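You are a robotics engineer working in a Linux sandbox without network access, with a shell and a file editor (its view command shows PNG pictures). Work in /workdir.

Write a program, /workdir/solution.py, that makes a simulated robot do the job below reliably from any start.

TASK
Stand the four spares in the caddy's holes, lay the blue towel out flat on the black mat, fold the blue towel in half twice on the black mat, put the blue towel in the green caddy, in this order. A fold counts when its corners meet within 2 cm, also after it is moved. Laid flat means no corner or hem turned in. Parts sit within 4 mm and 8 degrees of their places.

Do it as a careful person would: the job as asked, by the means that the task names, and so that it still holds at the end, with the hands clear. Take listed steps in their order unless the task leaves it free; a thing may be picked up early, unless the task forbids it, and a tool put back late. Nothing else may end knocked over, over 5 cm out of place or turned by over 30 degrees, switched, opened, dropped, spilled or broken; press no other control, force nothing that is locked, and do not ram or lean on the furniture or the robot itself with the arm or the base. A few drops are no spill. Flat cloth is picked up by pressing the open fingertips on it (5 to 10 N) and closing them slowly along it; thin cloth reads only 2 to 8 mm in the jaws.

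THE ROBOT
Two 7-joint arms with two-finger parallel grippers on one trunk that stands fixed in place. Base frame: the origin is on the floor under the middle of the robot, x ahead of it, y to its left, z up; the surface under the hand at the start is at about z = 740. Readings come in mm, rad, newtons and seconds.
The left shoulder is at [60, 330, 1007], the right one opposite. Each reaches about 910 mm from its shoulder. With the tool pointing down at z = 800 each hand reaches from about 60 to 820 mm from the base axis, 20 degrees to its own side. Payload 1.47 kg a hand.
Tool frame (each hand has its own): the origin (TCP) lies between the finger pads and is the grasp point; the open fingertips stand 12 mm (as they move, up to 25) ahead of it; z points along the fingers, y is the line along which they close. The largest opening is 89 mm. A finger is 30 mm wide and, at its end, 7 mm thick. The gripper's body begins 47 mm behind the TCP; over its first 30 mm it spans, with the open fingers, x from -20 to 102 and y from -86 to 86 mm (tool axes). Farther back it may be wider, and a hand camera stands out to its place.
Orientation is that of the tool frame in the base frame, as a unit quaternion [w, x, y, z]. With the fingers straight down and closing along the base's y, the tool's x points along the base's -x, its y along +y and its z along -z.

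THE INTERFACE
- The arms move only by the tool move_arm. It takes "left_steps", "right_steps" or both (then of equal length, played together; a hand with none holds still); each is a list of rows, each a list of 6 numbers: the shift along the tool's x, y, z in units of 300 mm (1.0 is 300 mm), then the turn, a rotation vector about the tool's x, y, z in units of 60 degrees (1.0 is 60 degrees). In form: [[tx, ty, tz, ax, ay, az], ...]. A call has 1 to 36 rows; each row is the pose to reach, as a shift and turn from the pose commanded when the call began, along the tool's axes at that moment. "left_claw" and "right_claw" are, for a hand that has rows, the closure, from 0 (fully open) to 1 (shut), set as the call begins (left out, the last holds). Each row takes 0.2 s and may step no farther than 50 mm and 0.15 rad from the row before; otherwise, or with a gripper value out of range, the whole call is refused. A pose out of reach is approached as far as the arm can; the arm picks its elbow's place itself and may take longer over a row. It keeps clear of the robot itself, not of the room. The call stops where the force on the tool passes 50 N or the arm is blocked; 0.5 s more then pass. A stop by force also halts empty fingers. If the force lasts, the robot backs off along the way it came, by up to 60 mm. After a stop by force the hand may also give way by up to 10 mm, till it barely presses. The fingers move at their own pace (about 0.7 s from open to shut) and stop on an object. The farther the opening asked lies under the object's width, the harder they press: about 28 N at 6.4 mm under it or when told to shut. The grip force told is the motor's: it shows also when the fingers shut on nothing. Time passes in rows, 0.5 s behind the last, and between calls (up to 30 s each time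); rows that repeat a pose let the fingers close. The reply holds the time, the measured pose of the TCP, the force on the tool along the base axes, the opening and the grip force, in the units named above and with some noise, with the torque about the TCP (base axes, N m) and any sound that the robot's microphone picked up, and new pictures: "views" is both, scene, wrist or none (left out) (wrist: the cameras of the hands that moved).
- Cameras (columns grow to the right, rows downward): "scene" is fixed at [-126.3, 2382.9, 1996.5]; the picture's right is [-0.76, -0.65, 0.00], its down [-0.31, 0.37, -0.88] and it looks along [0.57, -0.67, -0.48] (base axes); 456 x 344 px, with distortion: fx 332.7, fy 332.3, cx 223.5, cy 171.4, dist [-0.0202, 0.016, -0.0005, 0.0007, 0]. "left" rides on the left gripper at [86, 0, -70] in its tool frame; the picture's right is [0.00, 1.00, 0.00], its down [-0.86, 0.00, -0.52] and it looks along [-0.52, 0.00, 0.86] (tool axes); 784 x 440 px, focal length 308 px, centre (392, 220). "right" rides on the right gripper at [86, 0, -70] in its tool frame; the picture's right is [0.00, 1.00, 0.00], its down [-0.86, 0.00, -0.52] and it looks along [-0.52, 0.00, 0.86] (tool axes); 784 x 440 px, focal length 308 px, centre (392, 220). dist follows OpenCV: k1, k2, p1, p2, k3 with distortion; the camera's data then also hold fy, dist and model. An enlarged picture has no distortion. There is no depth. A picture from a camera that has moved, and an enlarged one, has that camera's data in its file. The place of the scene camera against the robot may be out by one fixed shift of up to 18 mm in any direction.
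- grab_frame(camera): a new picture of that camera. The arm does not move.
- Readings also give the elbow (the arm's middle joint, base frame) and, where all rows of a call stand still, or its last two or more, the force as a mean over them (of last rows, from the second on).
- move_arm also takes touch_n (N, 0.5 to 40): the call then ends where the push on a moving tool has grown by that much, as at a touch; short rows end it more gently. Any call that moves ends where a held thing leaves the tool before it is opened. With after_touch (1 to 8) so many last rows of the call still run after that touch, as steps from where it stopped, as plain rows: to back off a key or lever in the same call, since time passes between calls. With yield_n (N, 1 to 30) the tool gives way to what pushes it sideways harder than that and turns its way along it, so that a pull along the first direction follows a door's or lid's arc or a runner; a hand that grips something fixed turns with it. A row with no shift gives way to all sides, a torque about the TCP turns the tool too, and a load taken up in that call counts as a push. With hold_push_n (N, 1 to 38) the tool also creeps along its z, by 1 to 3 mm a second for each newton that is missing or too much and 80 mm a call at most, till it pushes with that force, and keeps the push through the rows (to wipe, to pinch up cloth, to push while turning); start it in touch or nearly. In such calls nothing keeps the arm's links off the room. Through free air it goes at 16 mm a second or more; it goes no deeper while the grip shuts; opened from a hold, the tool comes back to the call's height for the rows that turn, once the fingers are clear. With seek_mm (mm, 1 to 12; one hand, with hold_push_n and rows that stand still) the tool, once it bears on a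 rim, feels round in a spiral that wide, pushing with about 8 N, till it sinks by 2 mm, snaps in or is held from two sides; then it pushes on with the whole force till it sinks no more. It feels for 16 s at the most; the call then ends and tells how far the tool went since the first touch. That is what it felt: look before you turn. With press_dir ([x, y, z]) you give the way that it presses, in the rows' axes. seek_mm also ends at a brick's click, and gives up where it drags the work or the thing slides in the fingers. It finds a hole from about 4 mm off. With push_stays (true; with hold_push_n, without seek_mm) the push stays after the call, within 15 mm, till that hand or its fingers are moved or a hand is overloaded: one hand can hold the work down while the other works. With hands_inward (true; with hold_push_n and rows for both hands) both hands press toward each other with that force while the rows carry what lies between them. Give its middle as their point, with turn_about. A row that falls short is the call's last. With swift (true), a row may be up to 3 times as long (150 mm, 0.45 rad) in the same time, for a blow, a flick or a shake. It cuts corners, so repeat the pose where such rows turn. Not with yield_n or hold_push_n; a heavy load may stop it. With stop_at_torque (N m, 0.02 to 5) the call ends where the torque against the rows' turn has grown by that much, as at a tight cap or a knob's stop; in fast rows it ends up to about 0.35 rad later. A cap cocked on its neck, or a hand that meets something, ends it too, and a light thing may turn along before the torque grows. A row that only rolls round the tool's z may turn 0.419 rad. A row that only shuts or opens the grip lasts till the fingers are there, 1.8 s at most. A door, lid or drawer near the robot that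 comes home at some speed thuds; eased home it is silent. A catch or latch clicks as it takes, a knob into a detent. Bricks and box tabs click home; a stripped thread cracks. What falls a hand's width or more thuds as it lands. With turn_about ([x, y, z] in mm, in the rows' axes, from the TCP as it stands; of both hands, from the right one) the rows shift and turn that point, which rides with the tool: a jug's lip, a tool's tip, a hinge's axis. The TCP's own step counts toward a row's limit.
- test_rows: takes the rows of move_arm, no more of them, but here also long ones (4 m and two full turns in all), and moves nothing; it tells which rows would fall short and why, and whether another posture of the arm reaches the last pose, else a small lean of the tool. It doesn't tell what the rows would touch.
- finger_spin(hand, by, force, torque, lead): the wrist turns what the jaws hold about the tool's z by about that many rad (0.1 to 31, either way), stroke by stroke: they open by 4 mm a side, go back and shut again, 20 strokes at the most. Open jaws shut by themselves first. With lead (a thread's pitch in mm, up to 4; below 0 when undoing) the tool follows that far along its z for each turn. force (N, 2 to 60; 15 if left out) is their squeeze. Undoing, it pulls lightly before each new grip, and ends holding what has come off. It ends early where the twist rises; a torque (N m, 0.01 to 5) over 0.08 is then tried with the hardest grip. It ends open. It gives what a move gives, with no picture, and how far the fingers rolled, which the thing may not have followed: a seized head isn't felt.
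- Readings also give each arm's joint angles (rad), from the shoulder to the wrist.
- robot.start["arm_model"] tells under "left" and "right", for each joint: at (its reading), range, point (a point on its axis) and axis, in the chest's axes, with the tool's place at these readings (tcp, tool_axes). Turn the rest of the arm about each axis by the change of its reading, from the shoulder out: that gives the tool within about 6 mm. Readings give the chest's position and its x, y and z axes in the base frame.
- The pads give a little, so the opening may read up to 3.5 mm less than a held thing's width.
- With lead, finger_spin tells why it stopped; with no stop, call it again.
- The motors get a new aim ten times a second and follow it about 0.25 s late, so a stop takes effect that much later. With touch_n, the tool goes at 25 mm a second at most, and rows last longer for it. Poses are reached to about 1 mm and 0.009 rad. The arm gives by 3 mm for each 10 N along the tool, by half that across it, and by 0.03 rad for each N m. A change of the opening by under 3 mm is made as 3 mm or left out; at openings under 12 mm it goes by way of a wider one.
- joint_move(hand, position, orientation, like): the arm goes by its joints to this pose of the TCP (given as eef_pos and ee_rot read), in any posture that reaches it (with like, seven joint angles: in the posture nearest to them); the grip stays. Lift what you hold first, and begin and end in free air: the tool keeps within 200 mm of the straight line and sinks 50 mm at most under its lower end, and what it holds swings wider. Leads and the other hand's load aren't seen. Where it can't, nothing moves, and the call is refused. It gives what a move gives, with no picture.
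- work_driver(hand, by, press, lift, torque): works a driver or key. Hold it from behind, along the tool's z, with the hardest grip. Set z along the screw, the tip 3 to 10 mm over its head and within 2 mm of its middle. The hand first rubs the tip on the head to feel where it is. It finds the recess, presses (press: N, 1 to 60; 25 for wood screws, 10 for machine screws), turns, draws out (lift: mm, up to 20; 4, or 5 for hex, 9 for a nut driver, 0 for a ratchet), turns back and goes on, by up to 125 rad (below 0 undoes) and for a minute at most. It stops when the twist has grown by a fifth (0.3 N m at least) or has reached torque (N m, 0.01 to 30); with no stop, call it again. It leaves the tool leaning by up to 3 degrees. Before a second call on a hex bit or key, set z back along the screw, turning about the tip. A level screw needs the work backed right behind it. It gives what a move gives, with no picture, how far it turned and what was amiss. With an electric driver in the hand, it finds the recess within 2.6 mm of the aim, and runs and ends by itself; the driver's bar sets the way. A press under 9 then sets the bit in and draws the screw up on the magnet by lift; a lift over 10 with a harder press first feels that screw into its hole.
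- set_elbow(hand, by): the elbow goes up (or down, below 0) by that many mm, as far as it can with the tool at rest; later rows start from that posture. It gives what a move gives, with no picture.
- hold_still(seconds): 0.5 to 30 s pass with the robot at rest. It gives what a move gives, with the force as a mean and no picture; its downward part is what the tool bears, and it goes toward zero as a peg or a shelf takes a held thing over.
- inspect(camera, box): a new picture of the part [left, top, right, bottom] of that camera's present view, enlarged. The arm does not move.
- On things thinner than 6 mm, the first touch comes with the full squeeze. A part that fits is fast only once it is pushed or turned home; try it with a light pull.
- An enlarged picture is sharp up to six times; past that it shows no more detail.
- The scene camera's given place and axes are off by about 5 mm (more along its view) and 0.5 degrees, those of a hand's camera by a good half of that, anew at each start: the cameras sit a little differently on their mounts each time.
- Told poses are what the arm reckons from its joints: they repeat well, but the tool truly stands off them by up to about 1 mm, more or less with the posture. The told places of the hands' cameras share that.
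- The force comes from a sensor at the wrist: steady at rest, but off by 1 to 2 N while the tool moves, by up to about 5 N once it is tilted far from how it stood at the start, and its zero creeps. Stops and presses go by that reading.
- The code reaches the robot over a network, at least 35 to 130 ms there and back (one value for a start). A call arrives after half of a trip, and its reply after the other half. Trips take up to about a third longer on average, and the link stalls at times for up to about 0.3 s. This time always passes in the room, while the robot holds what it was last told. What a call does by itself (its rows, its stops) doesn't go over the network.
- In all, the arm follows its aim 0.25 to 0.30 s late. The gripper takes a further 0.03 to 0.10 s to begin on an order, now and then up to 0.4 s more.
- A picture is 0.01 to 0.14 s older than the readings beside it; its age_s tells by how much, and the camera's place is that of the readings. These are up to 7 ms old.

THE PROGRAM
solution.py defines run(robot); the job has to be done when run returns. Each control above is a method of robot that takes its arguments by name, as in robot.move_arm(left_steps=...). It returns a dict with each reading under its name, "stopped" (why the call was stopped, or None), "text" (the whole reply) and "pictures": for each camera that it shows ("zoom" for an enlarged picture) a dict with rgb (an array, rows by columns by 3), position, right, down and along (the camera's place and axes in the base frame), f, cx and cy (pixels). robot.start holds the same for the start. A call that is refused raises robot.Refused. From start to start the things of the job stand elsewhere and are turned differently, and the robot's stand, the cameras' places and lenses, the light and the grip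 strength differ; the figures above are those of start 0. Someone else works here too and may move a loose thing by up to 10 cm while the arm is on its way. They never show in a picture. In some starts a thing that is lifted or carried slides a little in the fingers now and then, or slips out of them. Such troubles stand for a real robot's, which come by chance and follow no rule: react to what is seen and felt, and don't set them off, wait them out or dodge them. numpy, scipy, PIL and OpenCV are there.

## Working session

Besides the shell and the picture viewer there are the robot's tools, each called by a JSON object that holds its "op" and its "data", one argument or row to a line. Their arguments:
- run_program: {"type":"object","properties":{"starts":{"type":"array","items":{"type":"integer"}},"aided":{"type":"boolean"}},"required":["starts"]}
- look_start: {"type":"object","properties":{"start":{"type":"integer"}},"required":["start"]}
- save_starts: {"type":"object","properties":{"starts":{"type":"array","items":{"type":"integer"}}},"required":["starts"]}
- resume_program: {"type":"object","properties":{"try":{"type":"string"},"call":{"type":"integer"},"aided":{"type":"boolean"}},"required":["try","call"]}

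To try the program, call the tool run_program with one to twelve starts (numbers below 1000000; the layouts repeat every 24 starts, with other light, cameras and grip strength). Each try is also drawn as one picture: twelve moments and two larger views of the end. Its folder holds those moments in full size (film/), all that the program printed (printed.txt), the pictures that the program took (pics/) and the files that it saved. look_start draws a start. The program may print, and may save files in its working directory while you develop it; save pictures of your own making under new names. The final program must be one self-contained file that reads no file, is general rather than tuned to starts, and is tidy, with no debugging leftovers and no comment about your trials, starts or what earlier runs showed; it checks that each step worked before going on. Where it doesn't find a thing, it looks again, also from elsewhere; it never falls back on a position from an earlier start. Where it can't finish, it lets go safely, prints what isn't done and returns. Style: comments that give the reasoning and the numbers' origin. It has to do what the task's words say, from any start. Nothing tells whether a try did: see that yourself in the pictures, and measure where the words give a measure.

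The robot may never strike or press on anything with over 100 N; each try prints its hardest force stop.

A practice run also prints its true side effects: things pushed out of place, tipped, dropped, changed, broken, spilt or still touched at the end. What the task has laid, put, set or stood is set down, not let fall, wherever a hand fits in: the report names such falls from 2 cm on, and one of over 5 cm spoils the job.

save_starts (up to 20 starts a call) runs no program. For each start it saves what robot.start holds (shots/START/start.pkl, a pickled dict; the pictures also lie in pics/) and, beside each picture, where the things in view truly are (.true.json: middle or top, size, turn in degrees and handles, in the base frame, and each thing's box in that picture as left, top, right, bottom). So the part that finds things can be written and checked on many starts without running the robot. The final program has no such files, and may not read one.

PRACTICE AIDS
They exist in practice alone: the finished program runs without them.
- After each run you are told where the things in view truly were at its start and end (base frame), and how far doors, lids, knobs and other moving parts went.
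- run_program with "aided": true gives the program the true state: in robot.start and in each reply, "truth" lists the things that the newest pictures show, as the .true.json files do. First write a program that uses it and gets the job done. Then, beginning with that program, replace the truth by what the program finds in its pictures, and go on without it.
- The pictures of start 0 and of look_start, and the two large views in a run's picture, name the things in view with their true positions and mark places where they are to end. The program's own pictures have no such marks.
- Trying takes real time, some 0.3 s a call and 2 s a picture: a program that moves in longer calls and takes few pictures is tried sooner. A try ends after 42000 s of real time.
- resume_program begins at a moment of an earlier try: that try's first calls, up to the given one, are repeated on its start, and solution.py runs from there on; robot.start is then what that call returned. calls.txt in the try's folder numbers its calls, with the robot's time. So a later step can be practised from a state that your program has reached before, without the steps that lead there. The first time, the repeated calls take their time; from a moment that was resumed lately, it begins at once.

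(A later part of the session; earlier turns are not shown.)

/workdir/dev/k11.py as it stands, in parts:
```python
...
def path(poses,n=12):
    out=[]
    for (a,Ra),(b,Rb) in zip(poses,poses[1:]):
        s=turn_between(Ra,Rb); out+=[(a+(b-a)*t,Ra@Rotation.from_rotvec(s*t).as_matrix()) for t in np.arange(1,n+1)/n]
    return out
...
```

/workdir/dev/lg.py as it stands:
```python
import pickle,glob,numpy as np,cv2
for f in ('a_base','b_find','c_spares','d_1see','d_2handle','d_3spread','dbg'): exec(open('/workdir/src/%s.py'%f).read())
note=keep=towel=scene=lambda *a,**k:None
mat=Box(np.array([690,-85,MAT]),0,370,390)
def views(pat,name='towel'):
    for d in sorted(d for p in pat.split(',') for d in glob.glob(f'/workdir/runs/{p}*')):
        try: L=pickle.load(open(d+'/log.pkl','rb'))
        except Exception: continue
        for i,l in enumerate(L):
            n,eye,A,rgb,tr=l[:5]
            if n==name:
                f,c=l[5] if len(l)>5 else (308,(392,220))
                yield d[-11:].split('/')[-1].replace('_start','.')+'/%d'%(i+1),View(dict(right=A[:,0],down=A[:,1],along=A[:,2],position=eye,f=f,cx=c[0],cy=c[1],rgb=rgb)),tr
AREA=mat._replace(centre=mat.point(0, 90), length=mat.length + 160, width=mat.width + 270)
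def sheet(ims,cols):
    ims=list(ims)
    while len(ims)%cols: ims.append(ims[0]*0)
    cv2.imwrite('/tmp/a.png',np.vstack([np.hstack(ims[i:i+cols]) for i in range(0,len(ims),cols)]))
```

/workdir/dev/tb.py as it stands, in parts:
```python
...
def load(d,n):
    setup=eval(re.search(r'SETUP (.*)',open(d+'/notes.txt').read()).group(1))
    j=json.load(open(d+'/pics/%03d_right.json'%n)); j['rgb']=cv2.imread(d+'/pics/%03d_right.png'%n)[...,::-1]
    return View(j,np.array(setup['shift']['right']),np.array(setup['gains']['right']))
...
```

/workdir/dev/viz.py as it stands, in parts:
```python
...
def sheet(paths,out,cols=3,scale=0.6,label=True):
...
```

```bash
cd /workdir/src && cat d_4fold.py dbg.py
```

```text
# ---------------------------------------------------------------------------------- folding

# The second fold needs a grip on both layers, and a pinch takes only the upper one. So the first
# fold is laid with its near side just over the table's edge, where it can be taken by its faces.
OVERHANG = 27
# No fold lands to better than 10 mm or so. The upper half is laid short, so that the corners of
# both halves show, and is then slid into place.
SHORT = 36
CURL = 10                                # a corner this much higher than it should lie is ironed
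# Gripped by its closed side, the folded towel's upper half draws back by 12 mm, and on the way it
# shifts 8 mm to the left. So it is given half of that as a lead, ahead and to the right.
LEAD = (6, -4)
LIMITS = (99,)


def look_closely(rig, point, layers):
    """The shape of the folded towel on the mat."""
    stand_by(rig, 'left')
    for offset in ELSEWHERE / 2:
        rig.posture('right', looking(at_height(point, MAT + 300) - [40, 0, 0] + offset))
        rig.grip('right', WIDE)
        shape = find_towel(rig.view('right'), around(point, 420), MAT + 2.5 * layers)
        if shape is not None:
            keep(shape.view, 'close'); towel(); note('box', Box.around(shape.outline)); gaps('fold%d' % (layers // 2))  #DBG
            return shape
    raise Setback('the towel is not to be seen')


def close_ups(rig, frame):
    """Two enlarged pictures of the frame's corner, slanting in from outside so that the layers' edges show."""
    views = []
    for beyond, row in ((85, 260), (24, 166)):        # from 170 mm up that is 27 and 8 degrees aslant
        pose = looking(frame.point(z=MAT + 170) + beyond * toward(frame.heading + 45), tool(frame.heading + 45, 20))
        if not views:
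            rig.posture('right', raised(pose, 10))
        rig.move({'right': pose}, WIDE, rest=2)
        views.append(rig.view('right', [232, row, 552, row + 180]))
        keep(views[-1], DBG.get('stage', '') + ' %d' % beyond); DBG['log'][-1][4]['frame'] = tuple(frame)  #DBG
    return views


def open_corner(box, layers):
    """The frame on the corner where the towel's own corners lie: ahead and to the left."""
    return Box(box.point(box.length / 2, box.width / 2, MAT + 2 * layers), box.heading, 0, 0)


def find_tips(rig, frame):
    top, others = locate_tips(close_ups(rig, frame), frame)
    state('tips %s %s' % (DBG.get('stage'), np.round([top] + others, 1).tolist()))  #DBG
    return top, others


def find_hems(rig, bench, half):
    """The y of the upper hem and of the towel's outline, where they go over the table's edge."""
    frame = open_corner(half, 2)
    frame = frame._replace(centre=frame.point(bench.edge + 35 - frame.centre[0], 0, CLOTH))
    rays = np.array([[frame.point(ahead, left, CLOTH) for left in np.arange(-65, 20, 0.5)] for ahead in np.arange(-32, 10, 0.7)])
    hems = np.mean([trace_layers(view, rays) for view in close_ups(rig, frame)], 0)[:, :20, 1].mean(1)
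    state('hems %s' % hems.round(1).tolist())  #DBG
    return hems


def fold_once(rig, bench, shape):
    """Pinches up the towel's short middle line, so that its halves hang side by side, and lays them down."""
    corners = sorted((corner.point for corner in shape.corners), key=lambda point: point[0])
    near, far = (np.mean(pair, 0) + [0, SHORT / 2, 0] for pair in (corners[:2], corners[2:]))
    way = unit(far - near)
    # One hand works behind the other; with these leans the arms' middles stay 150 mm apart.
    # A leaning finger touches with its near edge, so the two spots are not equally far in.
    leans = {'right': 15, 'left': 28}
    spots = {'right': far - 25 * way, 'left': near + 13 * way + [0, 2, 0]}
    pinch(rig, {hand: (spots[hand], tool(heading_of(way), leans[hand])) for hand in leans})
    xs = {hand: bench.edge - OVERHANG + 0.98 * (rig.position(hand) + [25, 0, 0] - near) @ way for hand in HANDS}
    hems = bench.mat.centre[1] + LENGTH / 4

    def routes(*stages):
        return {hand: [(np.array([xs[hand], hems - right, MAT + height]), turn([1, 0, 0], tilt) @ tool(0, leans[hand]))
                       for right, height, tilt in stages] for hand in HANDS}

    rig.move(routes((hems - near[1], 110, 0), (-20, 208, 0), (-78, 232, 0)), rest=4)
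    # The hems touch the mat at a height of 190 mm. The hands keep moving on from before that,
    # so that both hems trail and neither is rolled under.
    rig.move(routes((-68, 211, 0), (-5, 168, 0)), step=10)
    towel('trailing')  #DBG
    rig.move(routes((85, 90, 8), (LENGTH / 2, 38, 15)), step=20)
    check_cloth(rig, HANDS)
    release(rig, HANDS)
    return Box.around(look_closely(rig, np.array([bench.edge + 100, hems - LENGTH / 4]), 2).outline)


def slide_corner(rig, frame, tip, shift):
    """Slides the top layer by its corner; it springs back by 2 mm."""
    shift = at_height(shift, 0)
    if np.linalg.norm(shift) > 32:
        raise Setback('the layers lie too far askew')
    slide(rig, frame._replace(centre=tip).point(-22, -16), shift + 2 * unit(shift))


def match_hems(rig, bench, half):
    """Slides the upper half on to the lower; returns their far corner, and the y of their hems at the table's edge."""
    DBG['stage'] = 'far'  #DBG
    frame = open_corner(half, 2)
    for again in (True, False):
        top, others = find_tips(rig, frame)
        if not others:
            raise Setback('the corner of the lower half does not show')
        bottom = max(others, key=lambda tip: tip @ toward(frame.heading + 65))
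        curled = [tip for tip in (bottom, top) if again and tip[2] > CLOTH + CURL]
        if not curled:
            break
        for tip in curled:
            iron(rig, tip, frame.heading + 45)
    # Cloth can only be pulled: so toward the robot at its near end, and away from it at its far end.
    back = min(bottom[0] - top[0], 0) - 1
    for _ in range(3):
        DBG['stage'] = 'near'  #DBG
        upper, outline = find_hems(rig, bench, half)
        DBG['stage'] = 'far'  #DBG
        if outline - upper < 7 and not back:
            check_gap(distance(top[:2], bottom[:2]), 11)
            return (top + bottom) / 2, (upper + outline) / 2
        # The far end follows by up to 0.9 as much, and must not overshoot.
        left = min(outline - upper - 1, max(bottom[1] - top[1], 0) + 12)
        slide(rig, np.array([bench.edge + 45, upper - 16, 0]), np.array([back, left, 0]))
        back = 0
        for again in (True, True, False):
            top = find_tips(rig, frame)[0]
            if not again or distance(top[:2], bottom[:2]) < 5:
                break
            slide_corner(rig, frame, top, bottom - top)
    raise Setback('the halves would not match')


def gap_between(tips):
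    return max(distance(*pair) for pair in combinations(tips, 2))


def check_gap(gap, limit):
    if gap > limit:
        raise Setback(f'the corners lie {gap:.0f} mm apart')


def square_up(rig, pile, lowest):
    """Irons the top corner and slides the upper half to its lead over the lowest corner; returns the corners' gap."""
    frame, irons = open_corner(pile, 4), 1
    goal = frame._replace(centre=lowest).point(*LEAD)
    for again in (True, True, True, False):
        top, others = find_tips(rig, frame)
        # A corner that shows ahead of the lowest is the third layer's, which slides with the top one.
        upper = np.mean([top] + [tip for tip in others if (tip - lowest) @ toward(frame.heading) > 4][:1], 0)
        if again and irons and top[2] > CLOTH + 3 + CURL:
            irons -= 1
            iron(rig, top, frame.heading + 45)
        elif again and distance(upper[:2], goal[:2]) > 6:
            slide_corner(rig, frame, top, goal - upper)
        else:
            break
    gap = gap_between([top, *others, at_height(lowest, CLOTH)])
    gaps('%s(%d)' % (DBG.get('stage'), gap))  #DBG
    return gap


def tidy_up(rig, pile):
    """Slides the upper half up again if the move has drawn it back; returns the corners' gap.

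    On the caddy's smooth floor the second layer comes along by half and covers the lowest. So the
    slide is kept short, and the lowest corner is taken to be where it was seen at first.
    """
    frame, lowest = open_corner(pile, 4), None
    for again in (True, False):
        top, others = find_tips(rig, frame)
        if lowest is None:
            lowest = at_height(max([top, *others], key=lambda tip: tip @ toward(frame.heading)), CLOTH + 1)
        gap = gap_between([top, *others, lowest])
        gaps('%s(%d)' % (DBG.get('stage'), gap))  #DBG
        if not again or gap < 14.5 or distance(top[:2], lowest[:2]) < 8:
            return gap
        slide_corner(rig, frame, top, 0.6 * (lowest - top))


def by_faces(hand, tip, pitch, opening=0.):
    """The pose with the lower fingertip at `tip`, the fingers pointing ahead and `pitch` below level.

    The cameras are outward. The wrist gets straight at a pitch of 57 degrees; with cos 57 = 0.55 of
    the arm's bearing as its slant, the hand is then in the arm's plane and the forearm need not turn over.
    """
    slant = 0.55 * bearing(hand, (540, tip[1]))
    axes = turn([0, 1, 0], pitch) @ turn(UP, slant) @ tool(0, 90, -90 * SIDE[hand])
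    return np.array(tip, float) - axes @ [0, -SIDE[hand] * opening / 2, finger_length(opening)], axes


def bending_up(hand, y):
    """Two poses between which the wrist goes from bent down to bent up within the arm's plane."""
    return [outstretched(hand, (x, y, MAT + height), lean, -90 * SIDE[hand]) for x, height, lean in ((500, 230, 15), (460, 130, 55))]


LEVEL = 29                               # any nearer to level, the forearm meets the trunk


def take_near_side(rig, edge, grips):
    """Scoops up the side that droops over the table's edge and grips it at {hand: point}."""
    def routes(hands, *stages):
        return {hand: [by_faces(hand, (edge - back if back else grips[hand][0], grips[hand][1], grips[hand][2] + up), LEVEL, opening)
                       for back, up, opening in stages] for hand in hands}

    for hand in ('right', 'left'):
        rig.posture(hand, bending_up(hand, grips[hand][1])[0])
    rig.move({hand: bending_up(hand, grips[hand][1]) + route for hand, route in routes(HANDS, (50, 40, 75)).items()}, 75)
    hands = HANDS
    for gap in (7, 10, 5):
        rig.move(routes(hands, (50, -42, 75)), 75)
        # Drawing back as it rises, a finger straightens the cloth rather than rucking it.
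        rig.move(routes(hands, (gap, -42, 75), (gap, -28, 75), (None, 0, 75)), step=5, touch_n=4)
        note('scooped', gap, rig.stopped)  #DBG
        if not rig.stopped:
            for opening in (50, 25, 0):
                rig.move(routes(hands, (None, 0, opening)), opening, rest=2)
            note('held', [rig.opening(hand) for hand in HANDS], why(rig), rig.reply['right_elbow']); towel()  #DBG
            hands = [hand for hand in hands if not EMPTY < rig.opening(hand) < 6]     # a crumpled corner reads 10 mm
            if not hands:
                return
            rig.move(routes(hands, (None, 0, 25)), 25, rest=2)
        rig.move(routes(hands, (55, -10, 25)), step=15)
    raise Setback('the side at the edge could not be gripped')


# The way of the fingertips in the second fold: the part of the way across, the height and the hands'
# pitch. The arc is flattened to 90 mm from 107, to leave the other half in peace.
TURN_OVER = ((0.04, 22, 35), (0.17, 53, 45), (0.34, 77, 58), (0.52, 86, 70), (0.7, 78, 80), (0.88, 52, 88), (1, 16, 94))


def fold_again(rig, bench, half, corner, hem):
    """Turns the near half over on to the far half by its two corners."""
    inside = {'left': 14, 'right': LENGTH / 2 - 18}
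    fars = {hand: Box(corner, half.heading, 0, 0).point(0, -inside[hand], TABLE + 2) for hand in HANDS}
    # The jaws take 12 mm of the side. Let go from 18 mm up, that falls forward by 30 mm.
    grips = {hand: np.array([fars[hand][0] - WIDTH + 12, hem - inside[hand], TABLE + 2]) for hand in HANDS}
    if max(grip[0] for grip in grips.values()) > bench.edge:
        raise Setback('too little of the towel is over the edge')
    grips = {hand: np.minimum(grip, [bench.edge - 4, np.inf, np.inf]) for hand, grip in grips.items()}
    starts = {hand: grip + [3, 0, 0] for hand, grip in grips.items()}
    ends = {hand: far + [LEAD[0] + 3 - 30, 0, 0] for hand, far in fars.items()}
    note('ends', ends, starts, half)  #DBG
    try:
        take_near_side(rig, bench.edge, grips)
        rig.move({hand: [by_faces(hand, starts[hand] + part * (ends[hand] - starts[hand]) + up * UP, pitch)
                         for part, up, pitch in TURN_OVER] for hand in HANDS}, step=15, rest=1)
        towel('landed')  #DBG
        check_cloth(rig, HANDS)
    except Setback:
        rig.grip(HANDS, 14)
        rig.move({hand: [(rig.position(hand) - 25 * rig.axes(hand)[:, 2], None), *bending_up(hand, starts[hand][1])[::-1]]
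                  for hand in HANDS})
        rig.grip(HANDS, WIDE)
        raise
    # Going on ahead, the near fingers stroke the hems down.
    rig.grip(HANDS, 20)
    rig.move({hand: [by_faces(hand, ends[hand] + [ahead, 0, up], pitch) for ahead, up, pitch in ((25, 22, 85), (25, 100, 70))]
              for hand in HANDS}, step=15)
    shape = look_closely(rig, half.point(WIDTH / 4), 4)
    note('shadows', shape.shadows() * 1000)  #DBG
    if shape.shadows() > 0.09:                        # wrinkles give up to 0.07, a loose flap 0.1 or more
        raise Setback('a layer was left behind')
    return Box.around(shape.outline)


def carry(rig, pile, floor):
    """Takes the folded towel by its closed side and lays it in the caddy, the open side first."""
    # A deep bite arches the layers up instead, and that draws the top one back.
    for bite in (20, 25, 15):
        shape = look_closely(rig, pile.centre, 4)
        pile = Box.around(shape.outline)
        side = pile.point(-pile.length / 2)
        scrape(rig, side - shape.depth(side) * toward(pile.heading), toward(pile.heading), bite)
        state('scraped %d %.1f' % (bite, rig.opening('right')))  #DBG
        if rig.opening('right') > 2.6:
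            break
        release(rig, ['right'])
    else:
        raise Setback('the folded towel could not be gripped')

    def route(*stages):
        return {'right': [raised(touching(floor.point(ahead, left), tool(floor.heading) @ turn([-1, 0, 0], tilt), 0), height)
                          for ahead, left, height, tilt in stages]}

    # Hanging free, the layers would spread. So the open side trails all the way: round a bend on the mat,
    # in which the corners are on the outside, and then over the caddy's rim.
    pivot = at_height(rig.position('right'), MAT + finger_length(0) + 20) + 45 * toward(pile.heading - 90)
    rig.move({'right': [(pivot + 45 * toward(pile.heading + 90 + angle), tool(pile.heading - 90 + angle))
                        for angle in range(0, 91, 15)]}, step=12)
    state('turned')  #DBG
    rim = floor.width / 2
    rig.move(route((-15, rim + 85, 21, 0), (-10, rim + 50, 43, 0), (-5, rim - 15, 43, 0)), step=10)
    state('on rim')  #DBG
    # At the end the hand tilts, to keep its body off the wall behind the caddy.
    rig.move(route((0, rim - 50, 29, 5), (5, 31 - rim, 10, 14)), step=10)
    state('laid')  #DBG
    check_cloth(rig, ['right'])
    release(rig, ['right'], 26)


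def look_into(rig, floor):
    """The towel's shape in the caddy, or None."""
    rig.posture('right', looking(floor.point(-40, 0, MAT + 300)))
    rig.grip('right', WIDE)
    shape = find_towel(rig.view('right'), floor._replace(width=floor.width + 60), CADDY_FLOOR + 10)
    if shape: keep(shape.view, 'in'); towel(); note('box', Box.around(shape.outline, 90)); gaps('in')  #DBG
    return shape


def fetch_back(rig, floor):
    """Takes the towel out of the caddy again, if it is there; returns where it was let go."""
    shape = look_into(rig, floor)
    if shape is None:
        return None
    spots = [floor.point(ahead, left) for ahead in range(-60, 41, 10) for left in range(-30, 31, 10)]
    pinch(rig, {'right': (max(spots, key=shape.depth), tool(floor.heading + 90))})
    rig.move({'right': (at_height(rig.position('right'), MAT + 360), None)})
    return lay_in_row(rig, 'right')


def stow(rig, pile, floor):
    """Lays the folded towel in the caddy; returns the rectangle round it."""
    carry(rig, pile, floor)
    shape = look_into(rig, floor)
    if shape is None or not floor.holds(shape.outline, 2).all():
        raise Setback('the towel is not wholly in the caddy')
    return Box.around(shape.outline, floor.heading + 90)


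def do_towel(rig, bench, done):
    """Spreads, folds and stows the towel; whatever goes wrong after the spreading, it starts afresh."""
    held, floor = None, None
    for limit in LIMITS:
        done[1:] = []
        try:
            held, floor = floor and fetch_back(rig, floor) or held, None
        except Setback as setback:
            recover(rig, bench, setback)
            continue
        shape = spread(rig, bench, held)
        done.append(STEPS[1])
        DBG.pop('order', 0); state('flat')  #DBG
        try:
            half = fold_once(rig, bench, shape)
            corner, hem = match_hems(rig, bench, half)
            half = Box.around(look_closely(rig, half.centre, 2).outline)
            pile = fold_again(rig, bench, half, corner, hem)
            DBG['stage'] = 'pile'  #DBG
            check_gap(square_up(rig, pile, corner), limit)
            done.append(STEPS[2])
            floor = compartment_of(search(rig, find_caddy, 'the caddy'))
            note('floor', floor)  #DBG
            DBG['stage'] = 'caddy'  #DBG
            check_gap(tidy_up(rig, stow(rig, pile, floor)), limit)
            look_into(rig, floor)  #DBG
            done.append(STEPS[3])
            return
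        except Setback as setback:
            held = recover(rig, bench, setback) or [bench.mat.point(bench.mat.length / 2)]
    raise Setback('the towel would not stay folded')


# ---------------------------------------------------------------------------------- the job

STEPS = ('standing the spares in the caddy', 'laying the towel flat', 'folding the towel twice',
         'putting the towel in the caddy')


def run(robot):
    rig, done = Rig(robot), []
    try:
        bench = set_up(rig)
        missing = stand_spares(rig, bench.mat)
        if missing:                                   # the towel would be spread over them
            raise Setback(f'the {" and the ".join(missing)} could not be seated')
        done.append(STEPS[0])
        do_towel(rig, bench, done)
        print('The job is done.')
    except Setback as setback:                        # each step has already freed the hands
        print(f'Giving up: {setback}. Not done: {", ".join(STEPS[len(done):])}.')
    finally: say(DBG.get('areas'), DBG.get('gaps')); dbg_end()  #DBG


# ---- development hooks
import time, pickle
np.set_printoptions(precision=1, suppress=True, linewidth=200)
TRUTH = {}; DBG = dict(rounds=16, n=0, calls=0, elbow=0, t0=time.time(), verbose=False, rig=None, log=[])
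def dbg_truth(reply, count=0):
    DBG['calls'] += count
    for t in reply.get('truth', None) or []:
        TRUTH[t['name'] + ('T' if 'top' in t else '')] = t
def dbg_call(rig, control):
    DBG['rig'] = rig; DBG['calls'] += 1; dbg_truth(rig.reply)
    e = rig.reply['right_elbow'][1]
    if rig.stopped and 'as was asked' not in rig.stopped and 'touch' not in rig.stopped and 'push' not in rig.stopped: note('STOP', rig.stopped[:150], rig.position('right'), rig.position('left'))
    if e < -385 and e < DBG['elbow'] - 3: DBG['elbow'] = e; note('ELBOW', e, rig.position('right'))
    if DBG['verbose']: note(control, *[(rig.position(h), rig.opening(h), np.round(rig.reply[h + '_joint angles'], 1).tolist()) for h in HANDS], str(rig.stopped)[:60])
def say(*a):
    print('%.0f' % (DBG['rig'].reply['clock'] if DBG['rig'] else 0), *[round(float(x), 1) if isinstance(x, (float, np.floating)) else x for x in a])
def note(*a):
    with open('notes.txt', 'a') as f: print('%.0f #%d' % (DBG['rig'].reply['clock'] if DBG['rig'] else 0, DBG['calls']), *[round(float(x), 1) if isinstance(x, (float, np.floating)) else x for x in a], file=f)
def corners():
    t = TRUTH.get('blue towel'); return t and np.array(t['own_corners'])
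def towel(tag=''):
    c = corners()
    if c is not None: note('TOWEL', tag, c.astype(int).tolist(), int(TRUTH['blue towel']['top_z']))
def keep(view, name='', marks=(), lines=(), true=True):
    o = np.ascontiguousarray(view.rgb.clip(0, 255).astype(np.uint8)[:, :, ::-1])
    for p in marks: cv2.circle(o, tuple(map(int, view.pixels(p))), 4, (0, 255, 255), 1)
    for l in lines: cv2.polylines(o, [view.pixels(l).astype(np.int32)], True, (0, 255, 0), 1)
    if true and corners() is not None:
        for i, p in enumerate(corners()):
            q = tuple(map(int, np.clip(view.pixels(p), -99, 999))); cv2.circle(o, q, 2, (0, 0, 255), 1); cv2.putText(o, str(i), (q[0] + 4, q[1]), 0, 0.45, (0, 0, 255))
    DBG['n'] += 1; cv2.putText(o, '%d %s t=%.0f' % (DBG['n'], name, DBG['rig'].reply['clock'] if DBG['rig'] else 0), (10, 22), 0, 0.7, (0, 255, 0), 2)
    cv2.imwrite('top%03d.png' % DBG['n'], o)
    DBG['log'].append((name, view.eye, view.axes, view.rgb.clip(0, 255).astype(np.uint8), dict(TRUTH), (view.focal, view.middle)))
def scene(name='', at=(590, -20, 950.), size=330):
    robot = DBG['rig'].robot
    if 'sview' not in DBG:
        p = robot.start.get('pictures', {}).get('scene')
        if p is None: p = robot.grab_frame(camera='scene')['pictures']['scene']; DBG['calls'] += 1
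        DBG['sview'] = View(p)
    v = DBG['sview']; u = v.pixels(at); k = v.focal * size / distance(at, v.eye)
    r = robot.inspect(camera='scene', box=[int(u[0] - k * 1.3), int(u[1] - k), int(min(456, u[0] + k * 1.3)), int(u[1] + k)]); dbg_truth(r, 1); keep(View(r['pictures']['zoom']), name); towel(name)
def dbg_end():
    pickle.dump(DBG['log'], open('log.pkl', 'wb')); say('real', time.time() - DBG['t0'])
ARM={'left': {'at': [0.47717, -0.08604, 0.0384, 2.06123, 0.00349, 1.16658, -2.62759], 'range': [[-3.05433, 3.05433], [-2.02458, 2.05949], [-3.05433, 3.05433], [-0.05236, 3.15905], [-3.05433, 3.05433], [-1.65806, 3.10669], [-3.05433, 3.05433]], 'point': [[60.0, 330.0, 0.0], [60.0, 330.0, 0.0], [37.6, 341.6, 291.9], [83.2, 315.8, 296.4], [383.8, 145.7, 232.9], [383.8, 145.7, 232.9], [449.9, 108.4, 135.8]], 'axis': [[0.0, 0.0, -1.0], [0.4592, 0.8883, 0.0], [0.0763, -0.0394, -0.9963], [0.4928, 0.8701, 0.0033], [-0.8005, 0.4519, 0.3936], [0.4916, 0.8708, 0.0], [0.0002, -0.0002, 1.0]], 'slides': [False, False, False, False, False, False, False], 'tcp': [449.9, 108.4, -14.0], 'tool_axes': [[-1.0, 0.0, 0.0002], [0.0, 1.0, 0.0002], [-0.0002, 0.0002, -1.0]]}, 'right': {'at': [-1.53135, -0.50702, 1.34809, 1.95913, 0.51103, 1.33884, 2.79846], 'range': [[-3.05433, 3.05433], [-2.02458, 2.05949], [-3.05433, 3.05433], [-0.05236, 3.15905], [-3.05433, 3.05433], [-1.65806, 3.10669], [-3.05433, 3.05433]], 'point': [[60.0, -330.0, 0.0], [60.0, -330.0, 0.0], [54.4, -187.8, 256.1], [105.9, -195.9, 261.8], [447.2, -277.6, 248.2], [447.2, -277.6, 248.2], [518.7, -302.8, 151.1]], 'axis': [[0.0, 0.0, 1.0], [0.9992, 0.0395, 0.0], [-0.0192, 0.4852, 0.8742], [0.1871, 0.8606, -0.4736], [0.9163, -0.3267, -0.2318], [0.3364, 0.9417, 0.0024], [-0.001, 0.003, -1.0]], 'slides': [False, False, False, False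, False, False, False], 'tcp': [518.5, -302.4, 1.3], 'tool_axes': [[-1.0, -0.0001, 0.001], [-0.0001, 1.0, 0.003], [-0.001, 0.003, -1.0]]}, 'chest': [0.1, -0.1, 1007.1]}
def dbg_start(robot):
    robot.start.setdefault('arm_model', ARM); robot.start.setdefault('chest position', ARM['chest']); dbg_truth(robot.start)

def resumed(robot, setup=None):
    rig = Rig(robot); DBG['rig'] = rig
    if setup:
        note('SETUP', repr(setup))
        rig.shift = {h: np.array(v) for h, v in setup['shift'].items()}; rig.gains = {h: np.array(v) for h, v in setup['gains'].items()}
        return rig, Bench(Box(np.array(setup['mat'][0]), *setup['mat'][1:]), 480.)
    rig.reply = robot.hold_still(seconds=0.5); rig.grip(HANDS, WIDE); DBG['calls'] += 3
    robot.start['pictures'] = {h: robot.grab_frame(camera=h)['pictures'][h] for h in HANDS}
    return rig, set_up(rig)
LAYOUTS={0: [450, 108, 993], 1: [438, 150, 1000], 2: [380, 98, 1082], 3: [454, 89, 1003], 4: [451, 103, 1027], 5: [446, 125, 1059], 6: [432, 165, 1026], 7: [434, 160, 1036], 8: [382, 90, 1074], 9: [366, 138, 1079], 10: [382, 84, 1070], 11: [492, 89, 1039], 12: [376, 108, 1070], 13: [372, 124, 1080], 14: [446, 123, 1058], 15: [440, 145, 1003], 16: [383, 84, 1084], 17: [445, 127, 1018], 18: [451, 103, 1027], 19: [452, 99, 1052], 20: [442, 136, 1036], 21: [448, 115, 980], 22: [384, 78, 1083], 23: [438, 149, 1040]}
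def layout(robot): return min(LAYOUTS, key=lambda k: distance(LAYOUTS[k], robot.start['left_eef_pos']))

def resumed_any(robot):
    """SETUPS: {clock: (name, setup)}"""
    name, setup = SETUPS[min(SETUPS, key=lambda c: abs(c - robot.start['clock']))]
    DBG['name'] = name; return resumed(robot, setup)

def show_grips(shape, grips):
    p = 'top%03d.png' % DBG['n']; o = cv2.imread(p); P = lambda q: tuple(map(int, shape.view.pixels(q)))
    for h, (q, R) in grips.items():
        q = at_height(q, CLOTH)
        for sg in (1, -1): cv2.line(o, P(q + sg * 24 * R[:, 1] + 15 * R[:, 0]), P(q + sg * 24 * R[:, 1] - 15 * R[:, 0]), (255, 0, 255), 2)
    cv2.imwrite(p, o)

def zoom(rig, hand, name, box=(232, 100, 552, 340)):
    r = rig.robot.inspect(camera=hand, box=list(box)); dbg_truth(r, 1); keep(View(r['pictures']['zoom'], rig.shift[hand], rig.gains[hand]), name); towel(name)
def gaps(tag):
    c = corners()
    if c is None: return
    pairs = ((0, 3), (1, 2)) if tag == 'fold1' else list(combinations(range(4), 2))
    g = max(distance(c[a], c[b]) for a, b in pairs); h = max(distance(c[a, :2], c[b, :2]) for a, b in pairs)
    note('GAP', tag, g, h, (c - c.mean(0)).astype(int).tolist()); DBG.setdefault('gaps', []).append('%s %d/%d' % (tag, g, h))
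def why(rig):
    odd = [l for l in rig.reply['text'].split(chr(10)) if not l.startswith(('clock', 'left_', 'right_', 'chest', 'left joints', 'right joints', 'truth'))]
    return [(rig.position(h), rig.joints(h).round(1).tolist()) for h in HANDS], odd

def ordered():
    """true corners NL NR FL FR (as they lay flat)"""
    c = corners()
    if 'order' not in DBG: DBG['order'] = sorted(range(4), key=lambda k: (c[k, 0] > c[:, 0].mean(), -c[k, 1]))
    return c[DBG['order']]
def state(tag):
    if corners() is None: return note('ST', tag)
    c = ordered(); note('ST', tag, 'N', (c[0] - c[1]).astype(int).tolist(), 'F', (c[2] - c[3]).astype(int).tolist(), c.astype(int).tolist())
def zoom_at(rig, hand, point, half, name):
    p, R = rig.pose(hand); l = np.radians(LOOK_DOWN)
    A = R @ np.array([[0, 1, 0], [-np.cos(l), 0, -np.sin(l)], [-np.sin(l), 0, np.cos(l)]]).T
    q = (point - p - R @ CAMERA) @ A; u = np.array([392, 220]) + 308 * q[:2] / q[2]; k = 308 * half / q[2]
    box = [int(max(0, u[0] - k)), int(max(0, u[1] - k)), int(min(784, u[0] + k)), int(min(440, u[1] + k))]
    if box[2] - box[0] < 8 or box[3] - box[1] < 8: return
    r = rig.robot.inspect(camera=hand, box=box); dbg_truth(r, 1); v = View(r['pictures']['zoom'], rig.shift[hand], rig.gains[hand]); keep(v, name); return v
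def observer(rig, point):
    R = tool(-90, 66, 0)
    p, _ = looking(at_height(point, MAT + 165) + [0, 360, 0], R); note('obs', p)
    rig.posture('left', (p + [0, 0, 100], tool(-70, 10, 0)))
    rig.move({'left': (p, R)}, WIDE, rest=1)
```

```bash
cd /workdir; cat runs/108_start73/notes.txt | cut -c1-170 | head -50; echo; cat runs/108_start75/notes.txt | cut -c1-170 | head -60; cat dev/tb.py
```

```text
4 #1 ELBOW -419.0 [ 387.  -254.3 1052.4]
12 #7 SETUP {'mat': [[691.0, -88.0, 743.0], 0.0, 370.0, 388.0], 'shift': {'left': [0.41, 1.65, -2.44], 'right': [0.15, 0.78, 7.18]}, 'gains': {'left': [0.9729999899864197
32 #24 place tube spanner [ 585.4 -175.3  743. ] 0.0 False 0.0 [586.0, -175.0, 778.0]
36 #27 between tube spanner (array([0.1, 0.3, 0. ]), 0.0)
47 #34 probe tube spanner (0, 0) [ 0.  -0.5 -6.9] False
49 #35 first touch tube spanner [  0.4  -0.1 -28. ] 21.6
53 #39 seated tube spanner (array([  0.2,  -0.5, -29. ]), 0.0)
67 #51 place plug carton [ 708.3 -174.   743. ] 22.8 False 0.7 [709.0, -173.0, 780.0]
71 #54 between plug carton (array([-0.3, -0.2,  0. ]), 0.38764123247304344)
81 #61 probe plug carton (0, 0) [ 0.6 -0.   0.3] True
84 #63 probe plug carton (-1.2, 0.5) [-1.7  0.9 -7.4] False
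86 #64 first touch plug carton [ -1.6   0.5 -25.9] 24.0
90 #68 seated plug carton (array([ -3.2,  -5.2, -29. ]), 9.606495214752869)
105 #80 SETBACK the oil phial is no longer where it was
128 #98 place grease pot [621.6 -72.7 763.5] 92.0 True 0.0 [620.0, -47.0, 770.0]
142 #110 SETBACK the oil phial is no longer where it was
164 #128 SETBACK the oil phial is no longer where it was
185 #146 SETBACK the oil phial is no longer where it was
203 #162 SETBACK no spare with an empty hole is to be seen
225 #180 SETBACK the oil phial is no longer where it was
246 #198 SETBACK the oil phial is no longer where it was
253 #204 swing 60 -293.1 [ 717.4 -396.   897.8] [ 562.3 -200.  1068.7]
270 #218 SETBACK the oil phial is no longer where it was
277 #224 swing 30 -264.8 [ 717.2 -397.3  899.1] [ 562.3 -200.  1068.7]
292 #237 SETBACK the oil phial is no longer where it was
299 #243 swing 30 -265.1 [ 716.6 -396.5  897.7] [ 562.3 -200.  1068.7]
315 #256 SETBACK the oil phial is no longer where it was
322 #262 swing 30 -265.0 [ 719.3 -396.6  899.6] [ 562.3 -200.  1068.7]
337 #275 SETBACK the oil phial is no longer where it was
344 #281 swing 30 -266.1 [ 717.  -398.5  899.1] [ 562.3 -200.  1068.7]
360 #294 place grease pot [619.9 -48.1 743. ] 37.9 False 0.3 [620.0, -47.0, 770.0]
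365 #297 between grease pot None
365 #297 SETBACK the grease pot is not between the fingers
387 #315 place grease pot [676.3 -38.1 743. ] 39.7 False 0.2 [677.0, -37.0, 770.0]
393 #318 between grease pot (array([-0.1,  0.2,  0. ]), 0.1917276166773434)
404 #325 probe grease pot (0, 0) [ 0.2 -0.  -7.2] False
406 #326 first touch grease pot [ -0.    0.2 -28.3] 41.3
409 #330 seated grease pot (array([  3.1,  -5.5, -29. ]), 9.995288208017703)
409 #330 swing 30 -244.1 [ 746.  -341.6  885.6] [ 562.3 -200.  1068.7]
425 #343 SETBACK the oil phial is no longer where it was
432 #349 swing 30 -267.0 [ 715.8 -397.4  898. ] [ 562.3 -200.  1068.7]
448 #362 SETBACK the oil phial is no longer where it was
455 #368 swing 30 -265.1 [ 718.3 -395.8  898.6] [ 562.3 -200.  1068.7]
470 #381 SETBACK the oil phial is no longer where it was
477 #387 swing 30 -265.0 [ 716.6 -397.3  898.2] [ 562.3 -200.  1068.7]
493 #400 SETBACK the oil phial is no longer where it was
500 #406 swing 30 -264.1 [ 717.4 -397.1  898.1] [ 562.3 -200.  1068.7]
516 #419 SETBACK the oil phial is no longer where it was
523 #425 swing 30 -264.0 [ 717.9 -396.9  899.6] [ 562.3 -200.  1068.7]
539 #438 SETBACK the oil phial is no longer where it was

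4 #1 ELBOW -403.1 [ 422.7 -189.2 1026. ]
12 #7 SETUP {'mat': [[690.0, -87.0, 743.0], 0.0, 368.0, 390.0], 'shift': {'left': [-1.7, 1.05, -0.37], 'right': [-3.97, -2.9, 3.89]}, 'gains': {'left': [0.991999983787536
22 #16 place tube spanner [ 608.2 -121.5  743. ] 0.0 False 0.0 [608.0, -121.0, 778.0]
27 #19 between tube spanner (array([-0.2, -0.2,  0. ]), 0.0)
36 #22 STOP stopped in row 8 (right hand): the held thing left the tool; the commanded pose is now the measured one [ 696.9 -370.5  910.1] [ 450.   329.4 1119.4]
36 #22 SETBACK a move was stopped (stopped in row 8 (right hand): the held thing left the tool; the commanded pose is now the measured one)
53 #32 SETBACK the tube spanner is no longer where it was
69 #42 place grease pot [676.  -16.8 743. ] 40.3 False 0.2 [676.0, -16.0, 770.0]
74 #45 between grease pot None
74 #45 SETBACK the grease pot is not between the fingers
92 #55 place grease pot [602.8 -26.  743. ] 39.7 False 0.1 [603.0, -25.0, 770.0]
97 #58 between grease pot (array([ 0.2, -0.1,  0. ]), 0.2882491642502022)
108 #65 probe grease pot (0, 0) [ 0.4  0.1 -6.8] False
110 #66 first touch grease pot [  1.9  -0.4 -24.9] 40.7
114 #70 seated grease pot (array([ -0. ,  -1.4, -29. ]), 0.7555955721507113)
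122 #74 place plug carton [ 743.  -153.3  743. ] 4.7 False 0.8 [743.0, -152.0, 780.0]
126 #77 between plug carton (array([-0.4,  0.3,  0. ]), 0.3062510305704622)
128 #79 swing 60 -307.0 [ 737.3 -154.3  912.4] [ 734.6 -435.3  873.3]
138 #86 probe plug carton (0, 0) [ 0.   0.7 -2.3] True
141 #88 probe plug carton (-1.2, 0.5) [-1.   0.2 -7.3] False
144 #89 first touch plug carton [ -0.9  -0.3 -28.3] 23.9
148 #93 seated plug carton (array([ -0.5,  -0.9, -29. ]), 0.19584140937295047)
156 #97 place oil phial [ 717.6 -227.4  743. ] 90.2 False 0.4 [718.0, -226.0, 785.0]
160 #100 between oil phial (array([-0.5,  0.1,  0. ]), 1.5624273486041753)
174 #107 probe oil phial (0, 0) [-0.2  0.6 -6.8] False
176 #108 first touch oil phial [  0.4   0.7 -28.2] 31.3
179 #112 seated oil phial (array([  0. ,  -0.7, -29. ]), 5.1325504719722375)
188 #116 SETBACK the tube spanner is no longer where it was
204 #126 SETBACK the tube spanner is no longer where it was
220 #136 SETBACK the tube spanner is no longer where it was
236 #146 SETBACK the tube spanner is no longer where it was
254 #156 SETBACK the tube spanner is no longer where it was
270 #166 SETBACK the tube spanner is no longer where it was
286 #176 SETBACK the tube spanner is no longer where it was
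302 #186 SETBACK the tube spanner is no longer where it was
317 #196 SETBACK the tube spanner is no longer where it was
335 #206 SETBACK the tube spanner is no longer where it was
352 #216 SETBACK the tube spanner is no longer where it was
370 #226 SETBACK the tube spanner is no longer where it was
387 #236 SETBACK the tube spanner is no longer where it was
403 #246 SETBACK the tube spanner is no longer where it was
420 #256 SETBACK the tube spanner is no longer where it was
438 #266 SETBACK the tube spanner is no longer where it was
455 #276 SETBACK the tube spanner is no longer where it was
472 #286 SETBACK the tube spanner is no longer where it was
from lg import *
import json,sys,re
def load(d,n):
    setup=eval(re.search(r'SETUP (.*)',open(d+'/notes.txt').read()).group(1))
    j=json.load(open(d+'/pics/%03d_right.json'%n)); j['rgb']=cv2.imread(d+'/pics/%03d_right.png'%n)[...,::-1]
    return View(j,np.array(setup['shift']['right']),np.array(setup['gains']['right']))
if __name__=='__main__':
  ims=[]
  for n in map(int,sys.argv[2:]):
    v=load('../runs/'+sys.argv[1],n); o=np.ascontiguousarray(v.rgb[...,::-1].clip(0,255).astype(np.uint8))
    area=mat._replace(length=mat.length + 40, width=mat.width + 160) if v.eye[2]>1100 else around(v.eye,110)
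    s=find_tube(v,area); l=find_lying(v,TUBE,area); print(n,v.eye,s and s.foot,round(DBG['tube'],2),l and (middle_of(TUBE,l),l.heading),round(DBG['lying'],2))
    if l: cv2.line(o,*[tuple(map(int,v.pixels(l.foot+k*toward(l.heading)))) for k in (0,70)],(0,0,255))
    ims.append(cv2.resize(o,None,fx=.8,fy=.8,interpolation=cv2.INTER_AREA))
  sheet(ims,3)
```

```bash
cd /workdir; cat dev/lg.py | head -40; ls runs/108_start73/ runs/108_start73/pics | head -80; sed -n 1,100p runs/108_start73/calls.txt | cut -c1-100 | awk '{print $1,$2,$3}' | tr '\n' ';'
```

```text
import pickle,glob,numpy as np,cv2
for f in ('a_base','b_find','c_spares','d_1see','d_2handle','d_3spread','dbg'): exec(open('/workdir/src/%s.py'%f).read())
note=keep=towel=scene=lambda *a,**k:None
mat=Box(np.array([690,-85,MAT]),0,370,390)
def views(pat,name='towel'):
    for d in sorted(d for p in pat.split(',') for d in glob.glob(f'/workdir/runs/{p}*')):
        try: L=pickle.load(open(d+'/log.pkl','rb'))
        except Exception: continue
        for i,l in enumerate(L):
            n,eye,A,rgb,tr=l[:5]
            if n==name:
                f,c=l[5] if len(l)>5 else (308,(392,220))
                yield d[-11:].split('/')[-1].replace('_start','.')+'/%d'%(i+1),View(dict(right=A[:,0],down=A[:,1],along=A[:,2],position=eye,f=f,cx=c[0],cy=c[1],rgb=rgb)),tr
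AREA=mat._replace(centre=mat.point(0, 90), length=mat.length + 160, width=mat.width + 270)
def sheet(ims,cols):
    ims=list(ims)
    while len(ims)%cols: ims.append(ims[0]*0)
    cv2.imwrite('/tmp/a.png',np.vstack([np.hstack(ims[i:i+cols]) for i in range(0,len(ims),cols)]))
runs/108_start73/:
calls.txt
film
film.png
log.pkl
notes.txt
pics
printed.txt
solution.py
top001.png
top002.png
top003.png
top004.png
top005.png
top006.png
top007.png
top008.png
top009.png
top010.png
top011.png
top012.png
top013.png
top014.png
top015.png
top016.png
top017.png
top018.png
top019.png
top020.png
top021.png
top022.png
top023.png
top024.png
top025.png
top026.png
top027.png
top028.png
top029.png
top030.png
top031.png
top032.png
top033.png
top034.png
top035.png
top036.png
top037.png
top038.png
top039.png
top040.png
top041.png
top042.png
top043.png
top044.png
top045.png
top046.png
top047.png
top048.png
top049.png
top050.png
top051.png
top052.png
top053.png
top054.png
top055.png
top056.png
top057.png
top058.png
top059.png
top060.png
top061.png
top062.png
top063.png
top064.png
top065.png
top066.png
top067.png
top068.png
top069.png
top070.png
top071.png
1 4.3 s;2 8.6 s;3 8.8 s;4 8.9 s;5 11.3 s;6 12.3 s;7 12.4 s;8 12.6 s;9 13.8 s;10 13.9 s;11 16.6 s;12 16.7 s;13 19.7 s;14 19.8 s;15 21.8 s;16 21.9 s;17 23.9 s;18 24.0 s;19 25.7 s;20 25.8 s;21 28.5 s;22 28.6 s;23 31.5 s;24 31.6 s;25 32.8 s;26 36.1 s;27 36.2 s;28 37.5 s;29 38.8 s;30 42.2 s;31 42.3 s;32 43.8 s;33 45.0 s;34 47.1 s;35 49.0 s;36 50.0 s;37 51.3 s;38 52.7 s;39 52.8 s;40 55.9 s;41 56.0 s;42 57.6 s;43 57.7 s;44 59.6 s;45 59.8 s;46 61.5 s;47 61.6 s;48 64.3 s;49 64.4 s;50 66.6 s;51 66.8 s;52 67.9 s;53 71.1 s;54 71.2 s;55 72.3 s;56 73.6 s;57 76.7 s;58 76.8 s;59 78.2 s;60 79.5 s;61 81.2 s;62 82.4 s;63 84.5 s;64 86.4 s;65 87.5 s;66 88.7 s;67 90.0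 s;68 90.1 s;69 93.0 s;70 93.1 s;71 94.7 s;72 94.8 s;73 96.7 s;74 96.8 s;75 98.7 s;76 98.8 s;77 101.5 s;78 101.6 s;79 105.1 s;80 105.2 s;81 107.1 s;82 108.3 s;83 110.4 s;84 110.5 s;85 113.2 s;86 113.3 s;87 116.2 s;88 116.3 s;89 117.8 s;90 117.9 s;91 119.8 s;92 119.9 s;93 121.8 s;94 121.9 s;95 124.6 s;96 124.7 s;97 127.8 s;98 128.0 s;99 130.6 s;100 130.7 s;
```

```bash
cd /workdir/dev; cat > pp.py <<'E'
from tb import *
import os
d='../runs/'+sys.argv[1]
for f in sorted(glob.glob(d+'/pics/*_right.json'))[int(sys.argv[2]):int(sys.argv[3])]:
    j=json.load(open(f)); print(os.path.basename(f)[:3],np.round(j['position']).astype(int).tolist(),end='; ')
E
python3 pp.py 108_start73 0 50; echo; python3 pp.py 108_start75 0 60
```

```text
000 [301, -254, 1122]; 005 [600, -200, 1173]; 008 [600, -200, 1173]; 009 [600, -200, 1173]; 012 [600, -202, 1174]; 014 [755, -397, 1003]; 017 [601, -200, 1174]; 019 [670, -201, 1133]; 021 [560, -111, 1153]; 024 [650, -31, 1123]; 026 [640, -311, 1145]; 029 [586, -176, 977]; 032 [628, -168, 916]; 037 [782, -490, 970]; 047 [795, -476, 987]; 050 [601, -201, 1174]; 052 [671, -201, 1133]; 054 [560, -110, 1153]; 057 [650, -30, 1123]; 059 [640, -311, 1143]; 062 [704, -179, 977]; 065 [748, -158, 918]; 070 [783, -436, 971]; 083 [794, -436, 987]; 085 [601, -200, 1173]; 087 [671, -200, 1133]; 090 [560, -111, 1153]; 092 [650, -30, 1123]; 094 [641, -311, 1144]; 097 [701, -120, 978]; 101 [600, -200, 1173]; 104 [755, -397, 1003]; 106 [600, -199, 1174]; 108 [671, -201, 1132]; 111 [560, -110, 1154]; 113 [650, -31, 1124]; 115 [640, -311, 1143]; 118 [620, -48, 978]; 120 [600, -200, 1174]; 122 [671, -200, 1132]; 124 [559, -110, 1154]; 127 [651, -31, 1123]; 129 [641, -310, 1144]; 131 [708, -112, 977]; 136 [600, -201, 1173]; 138 [756, -397, 1004]; 141 [600, -199, 1174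]; 143 [672, -200, 1132]; 145 [559, -110, 1154]; 147 [651, -30, 1124]; 
000 [337, -189, 1096]; 005 [600, -200, 1172]; 008 [600, -200, 1173]; 009 [600, -200, 1173]; 011 [599, -200, 1173]; 014 [757, -394, 1002]; 016 [599, -200, 1174]; 019 [609, -123, 978]; 022 [650, -114, 916]; 031 [601, -200, 1173]; 034 [756, -395, 1003]; 036 [601, -200, 1173]; 039 [686, -401, 977]; 043 [601, -199, 1173]; 046 [756, -395, 1003]; 048 [600, -201, 1174]; 051 [675, -16, 978]; 054 [719, -11, 903]; 059 [600, -200, 1174]; 062 [756, -395, 1003]; 064 [600, -200, 1173]; 067 [603, -28, 978]; 070 [646, -19, 904]; 075 [783, -343, 959]; 085 [796, -343, 986]; 087 [599, -200, 1173]; 090 [744, -154, 978]; 093 [786, -150, 919]; 100 [781, -436, 973]; 112 [795, -436, 986]; 114 [600, -201, 1173]; 117 [718, -229, 978]; 120 [760, -228, 914]; 125 [784, -392, 970]; 134 [794, -392, 987]; 136 [602, -200, 1173]; 139 [685, -402, 977]; 143 [600, -200, 1173]; 145 [756, -396, 1003]; 148 [599, -199, 1172]; 150 [686, -402, 978]; 155 [600, -200, 1174]; 157 [756, -396, 1002]; 159 [599, -200, 1173]; 162 [687, -402, 978]; 166 [600, -201, 1174]; 168 [756, -395, 1001]; 170 [599, -200, 1174]; 173 [685, -402, 978]; 177 [600, -201, 1174]; 179 [755, -396, 1002]; 181 [599, -200, 1173]; 184 [686, -402, 977]; 188 [600, -201, 1175]; 190 [756, -395, 1003]; 192 [599, -201, 1174]; 195 [686, -401, 977]; 199 [600, -201, 1173]; 201 [756, -396, 1003]; 203 [598, -200, 1174]; 
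```

```bash
cd /workdir/dev; python3 - <<'E'
from tb import *
ims=[]
for d,ns in (('108_start73',(17,97,118,131)),('108_start75',(39,139))):
    for n in ns:
        v=load('../runs/'+d,n); ims.append(np.ascontiguousarray(v.rgb[...,::-1].clip(0,255).astype(np.uint8)))
sheet(ims,2)
E
```

```text
(no output)
```

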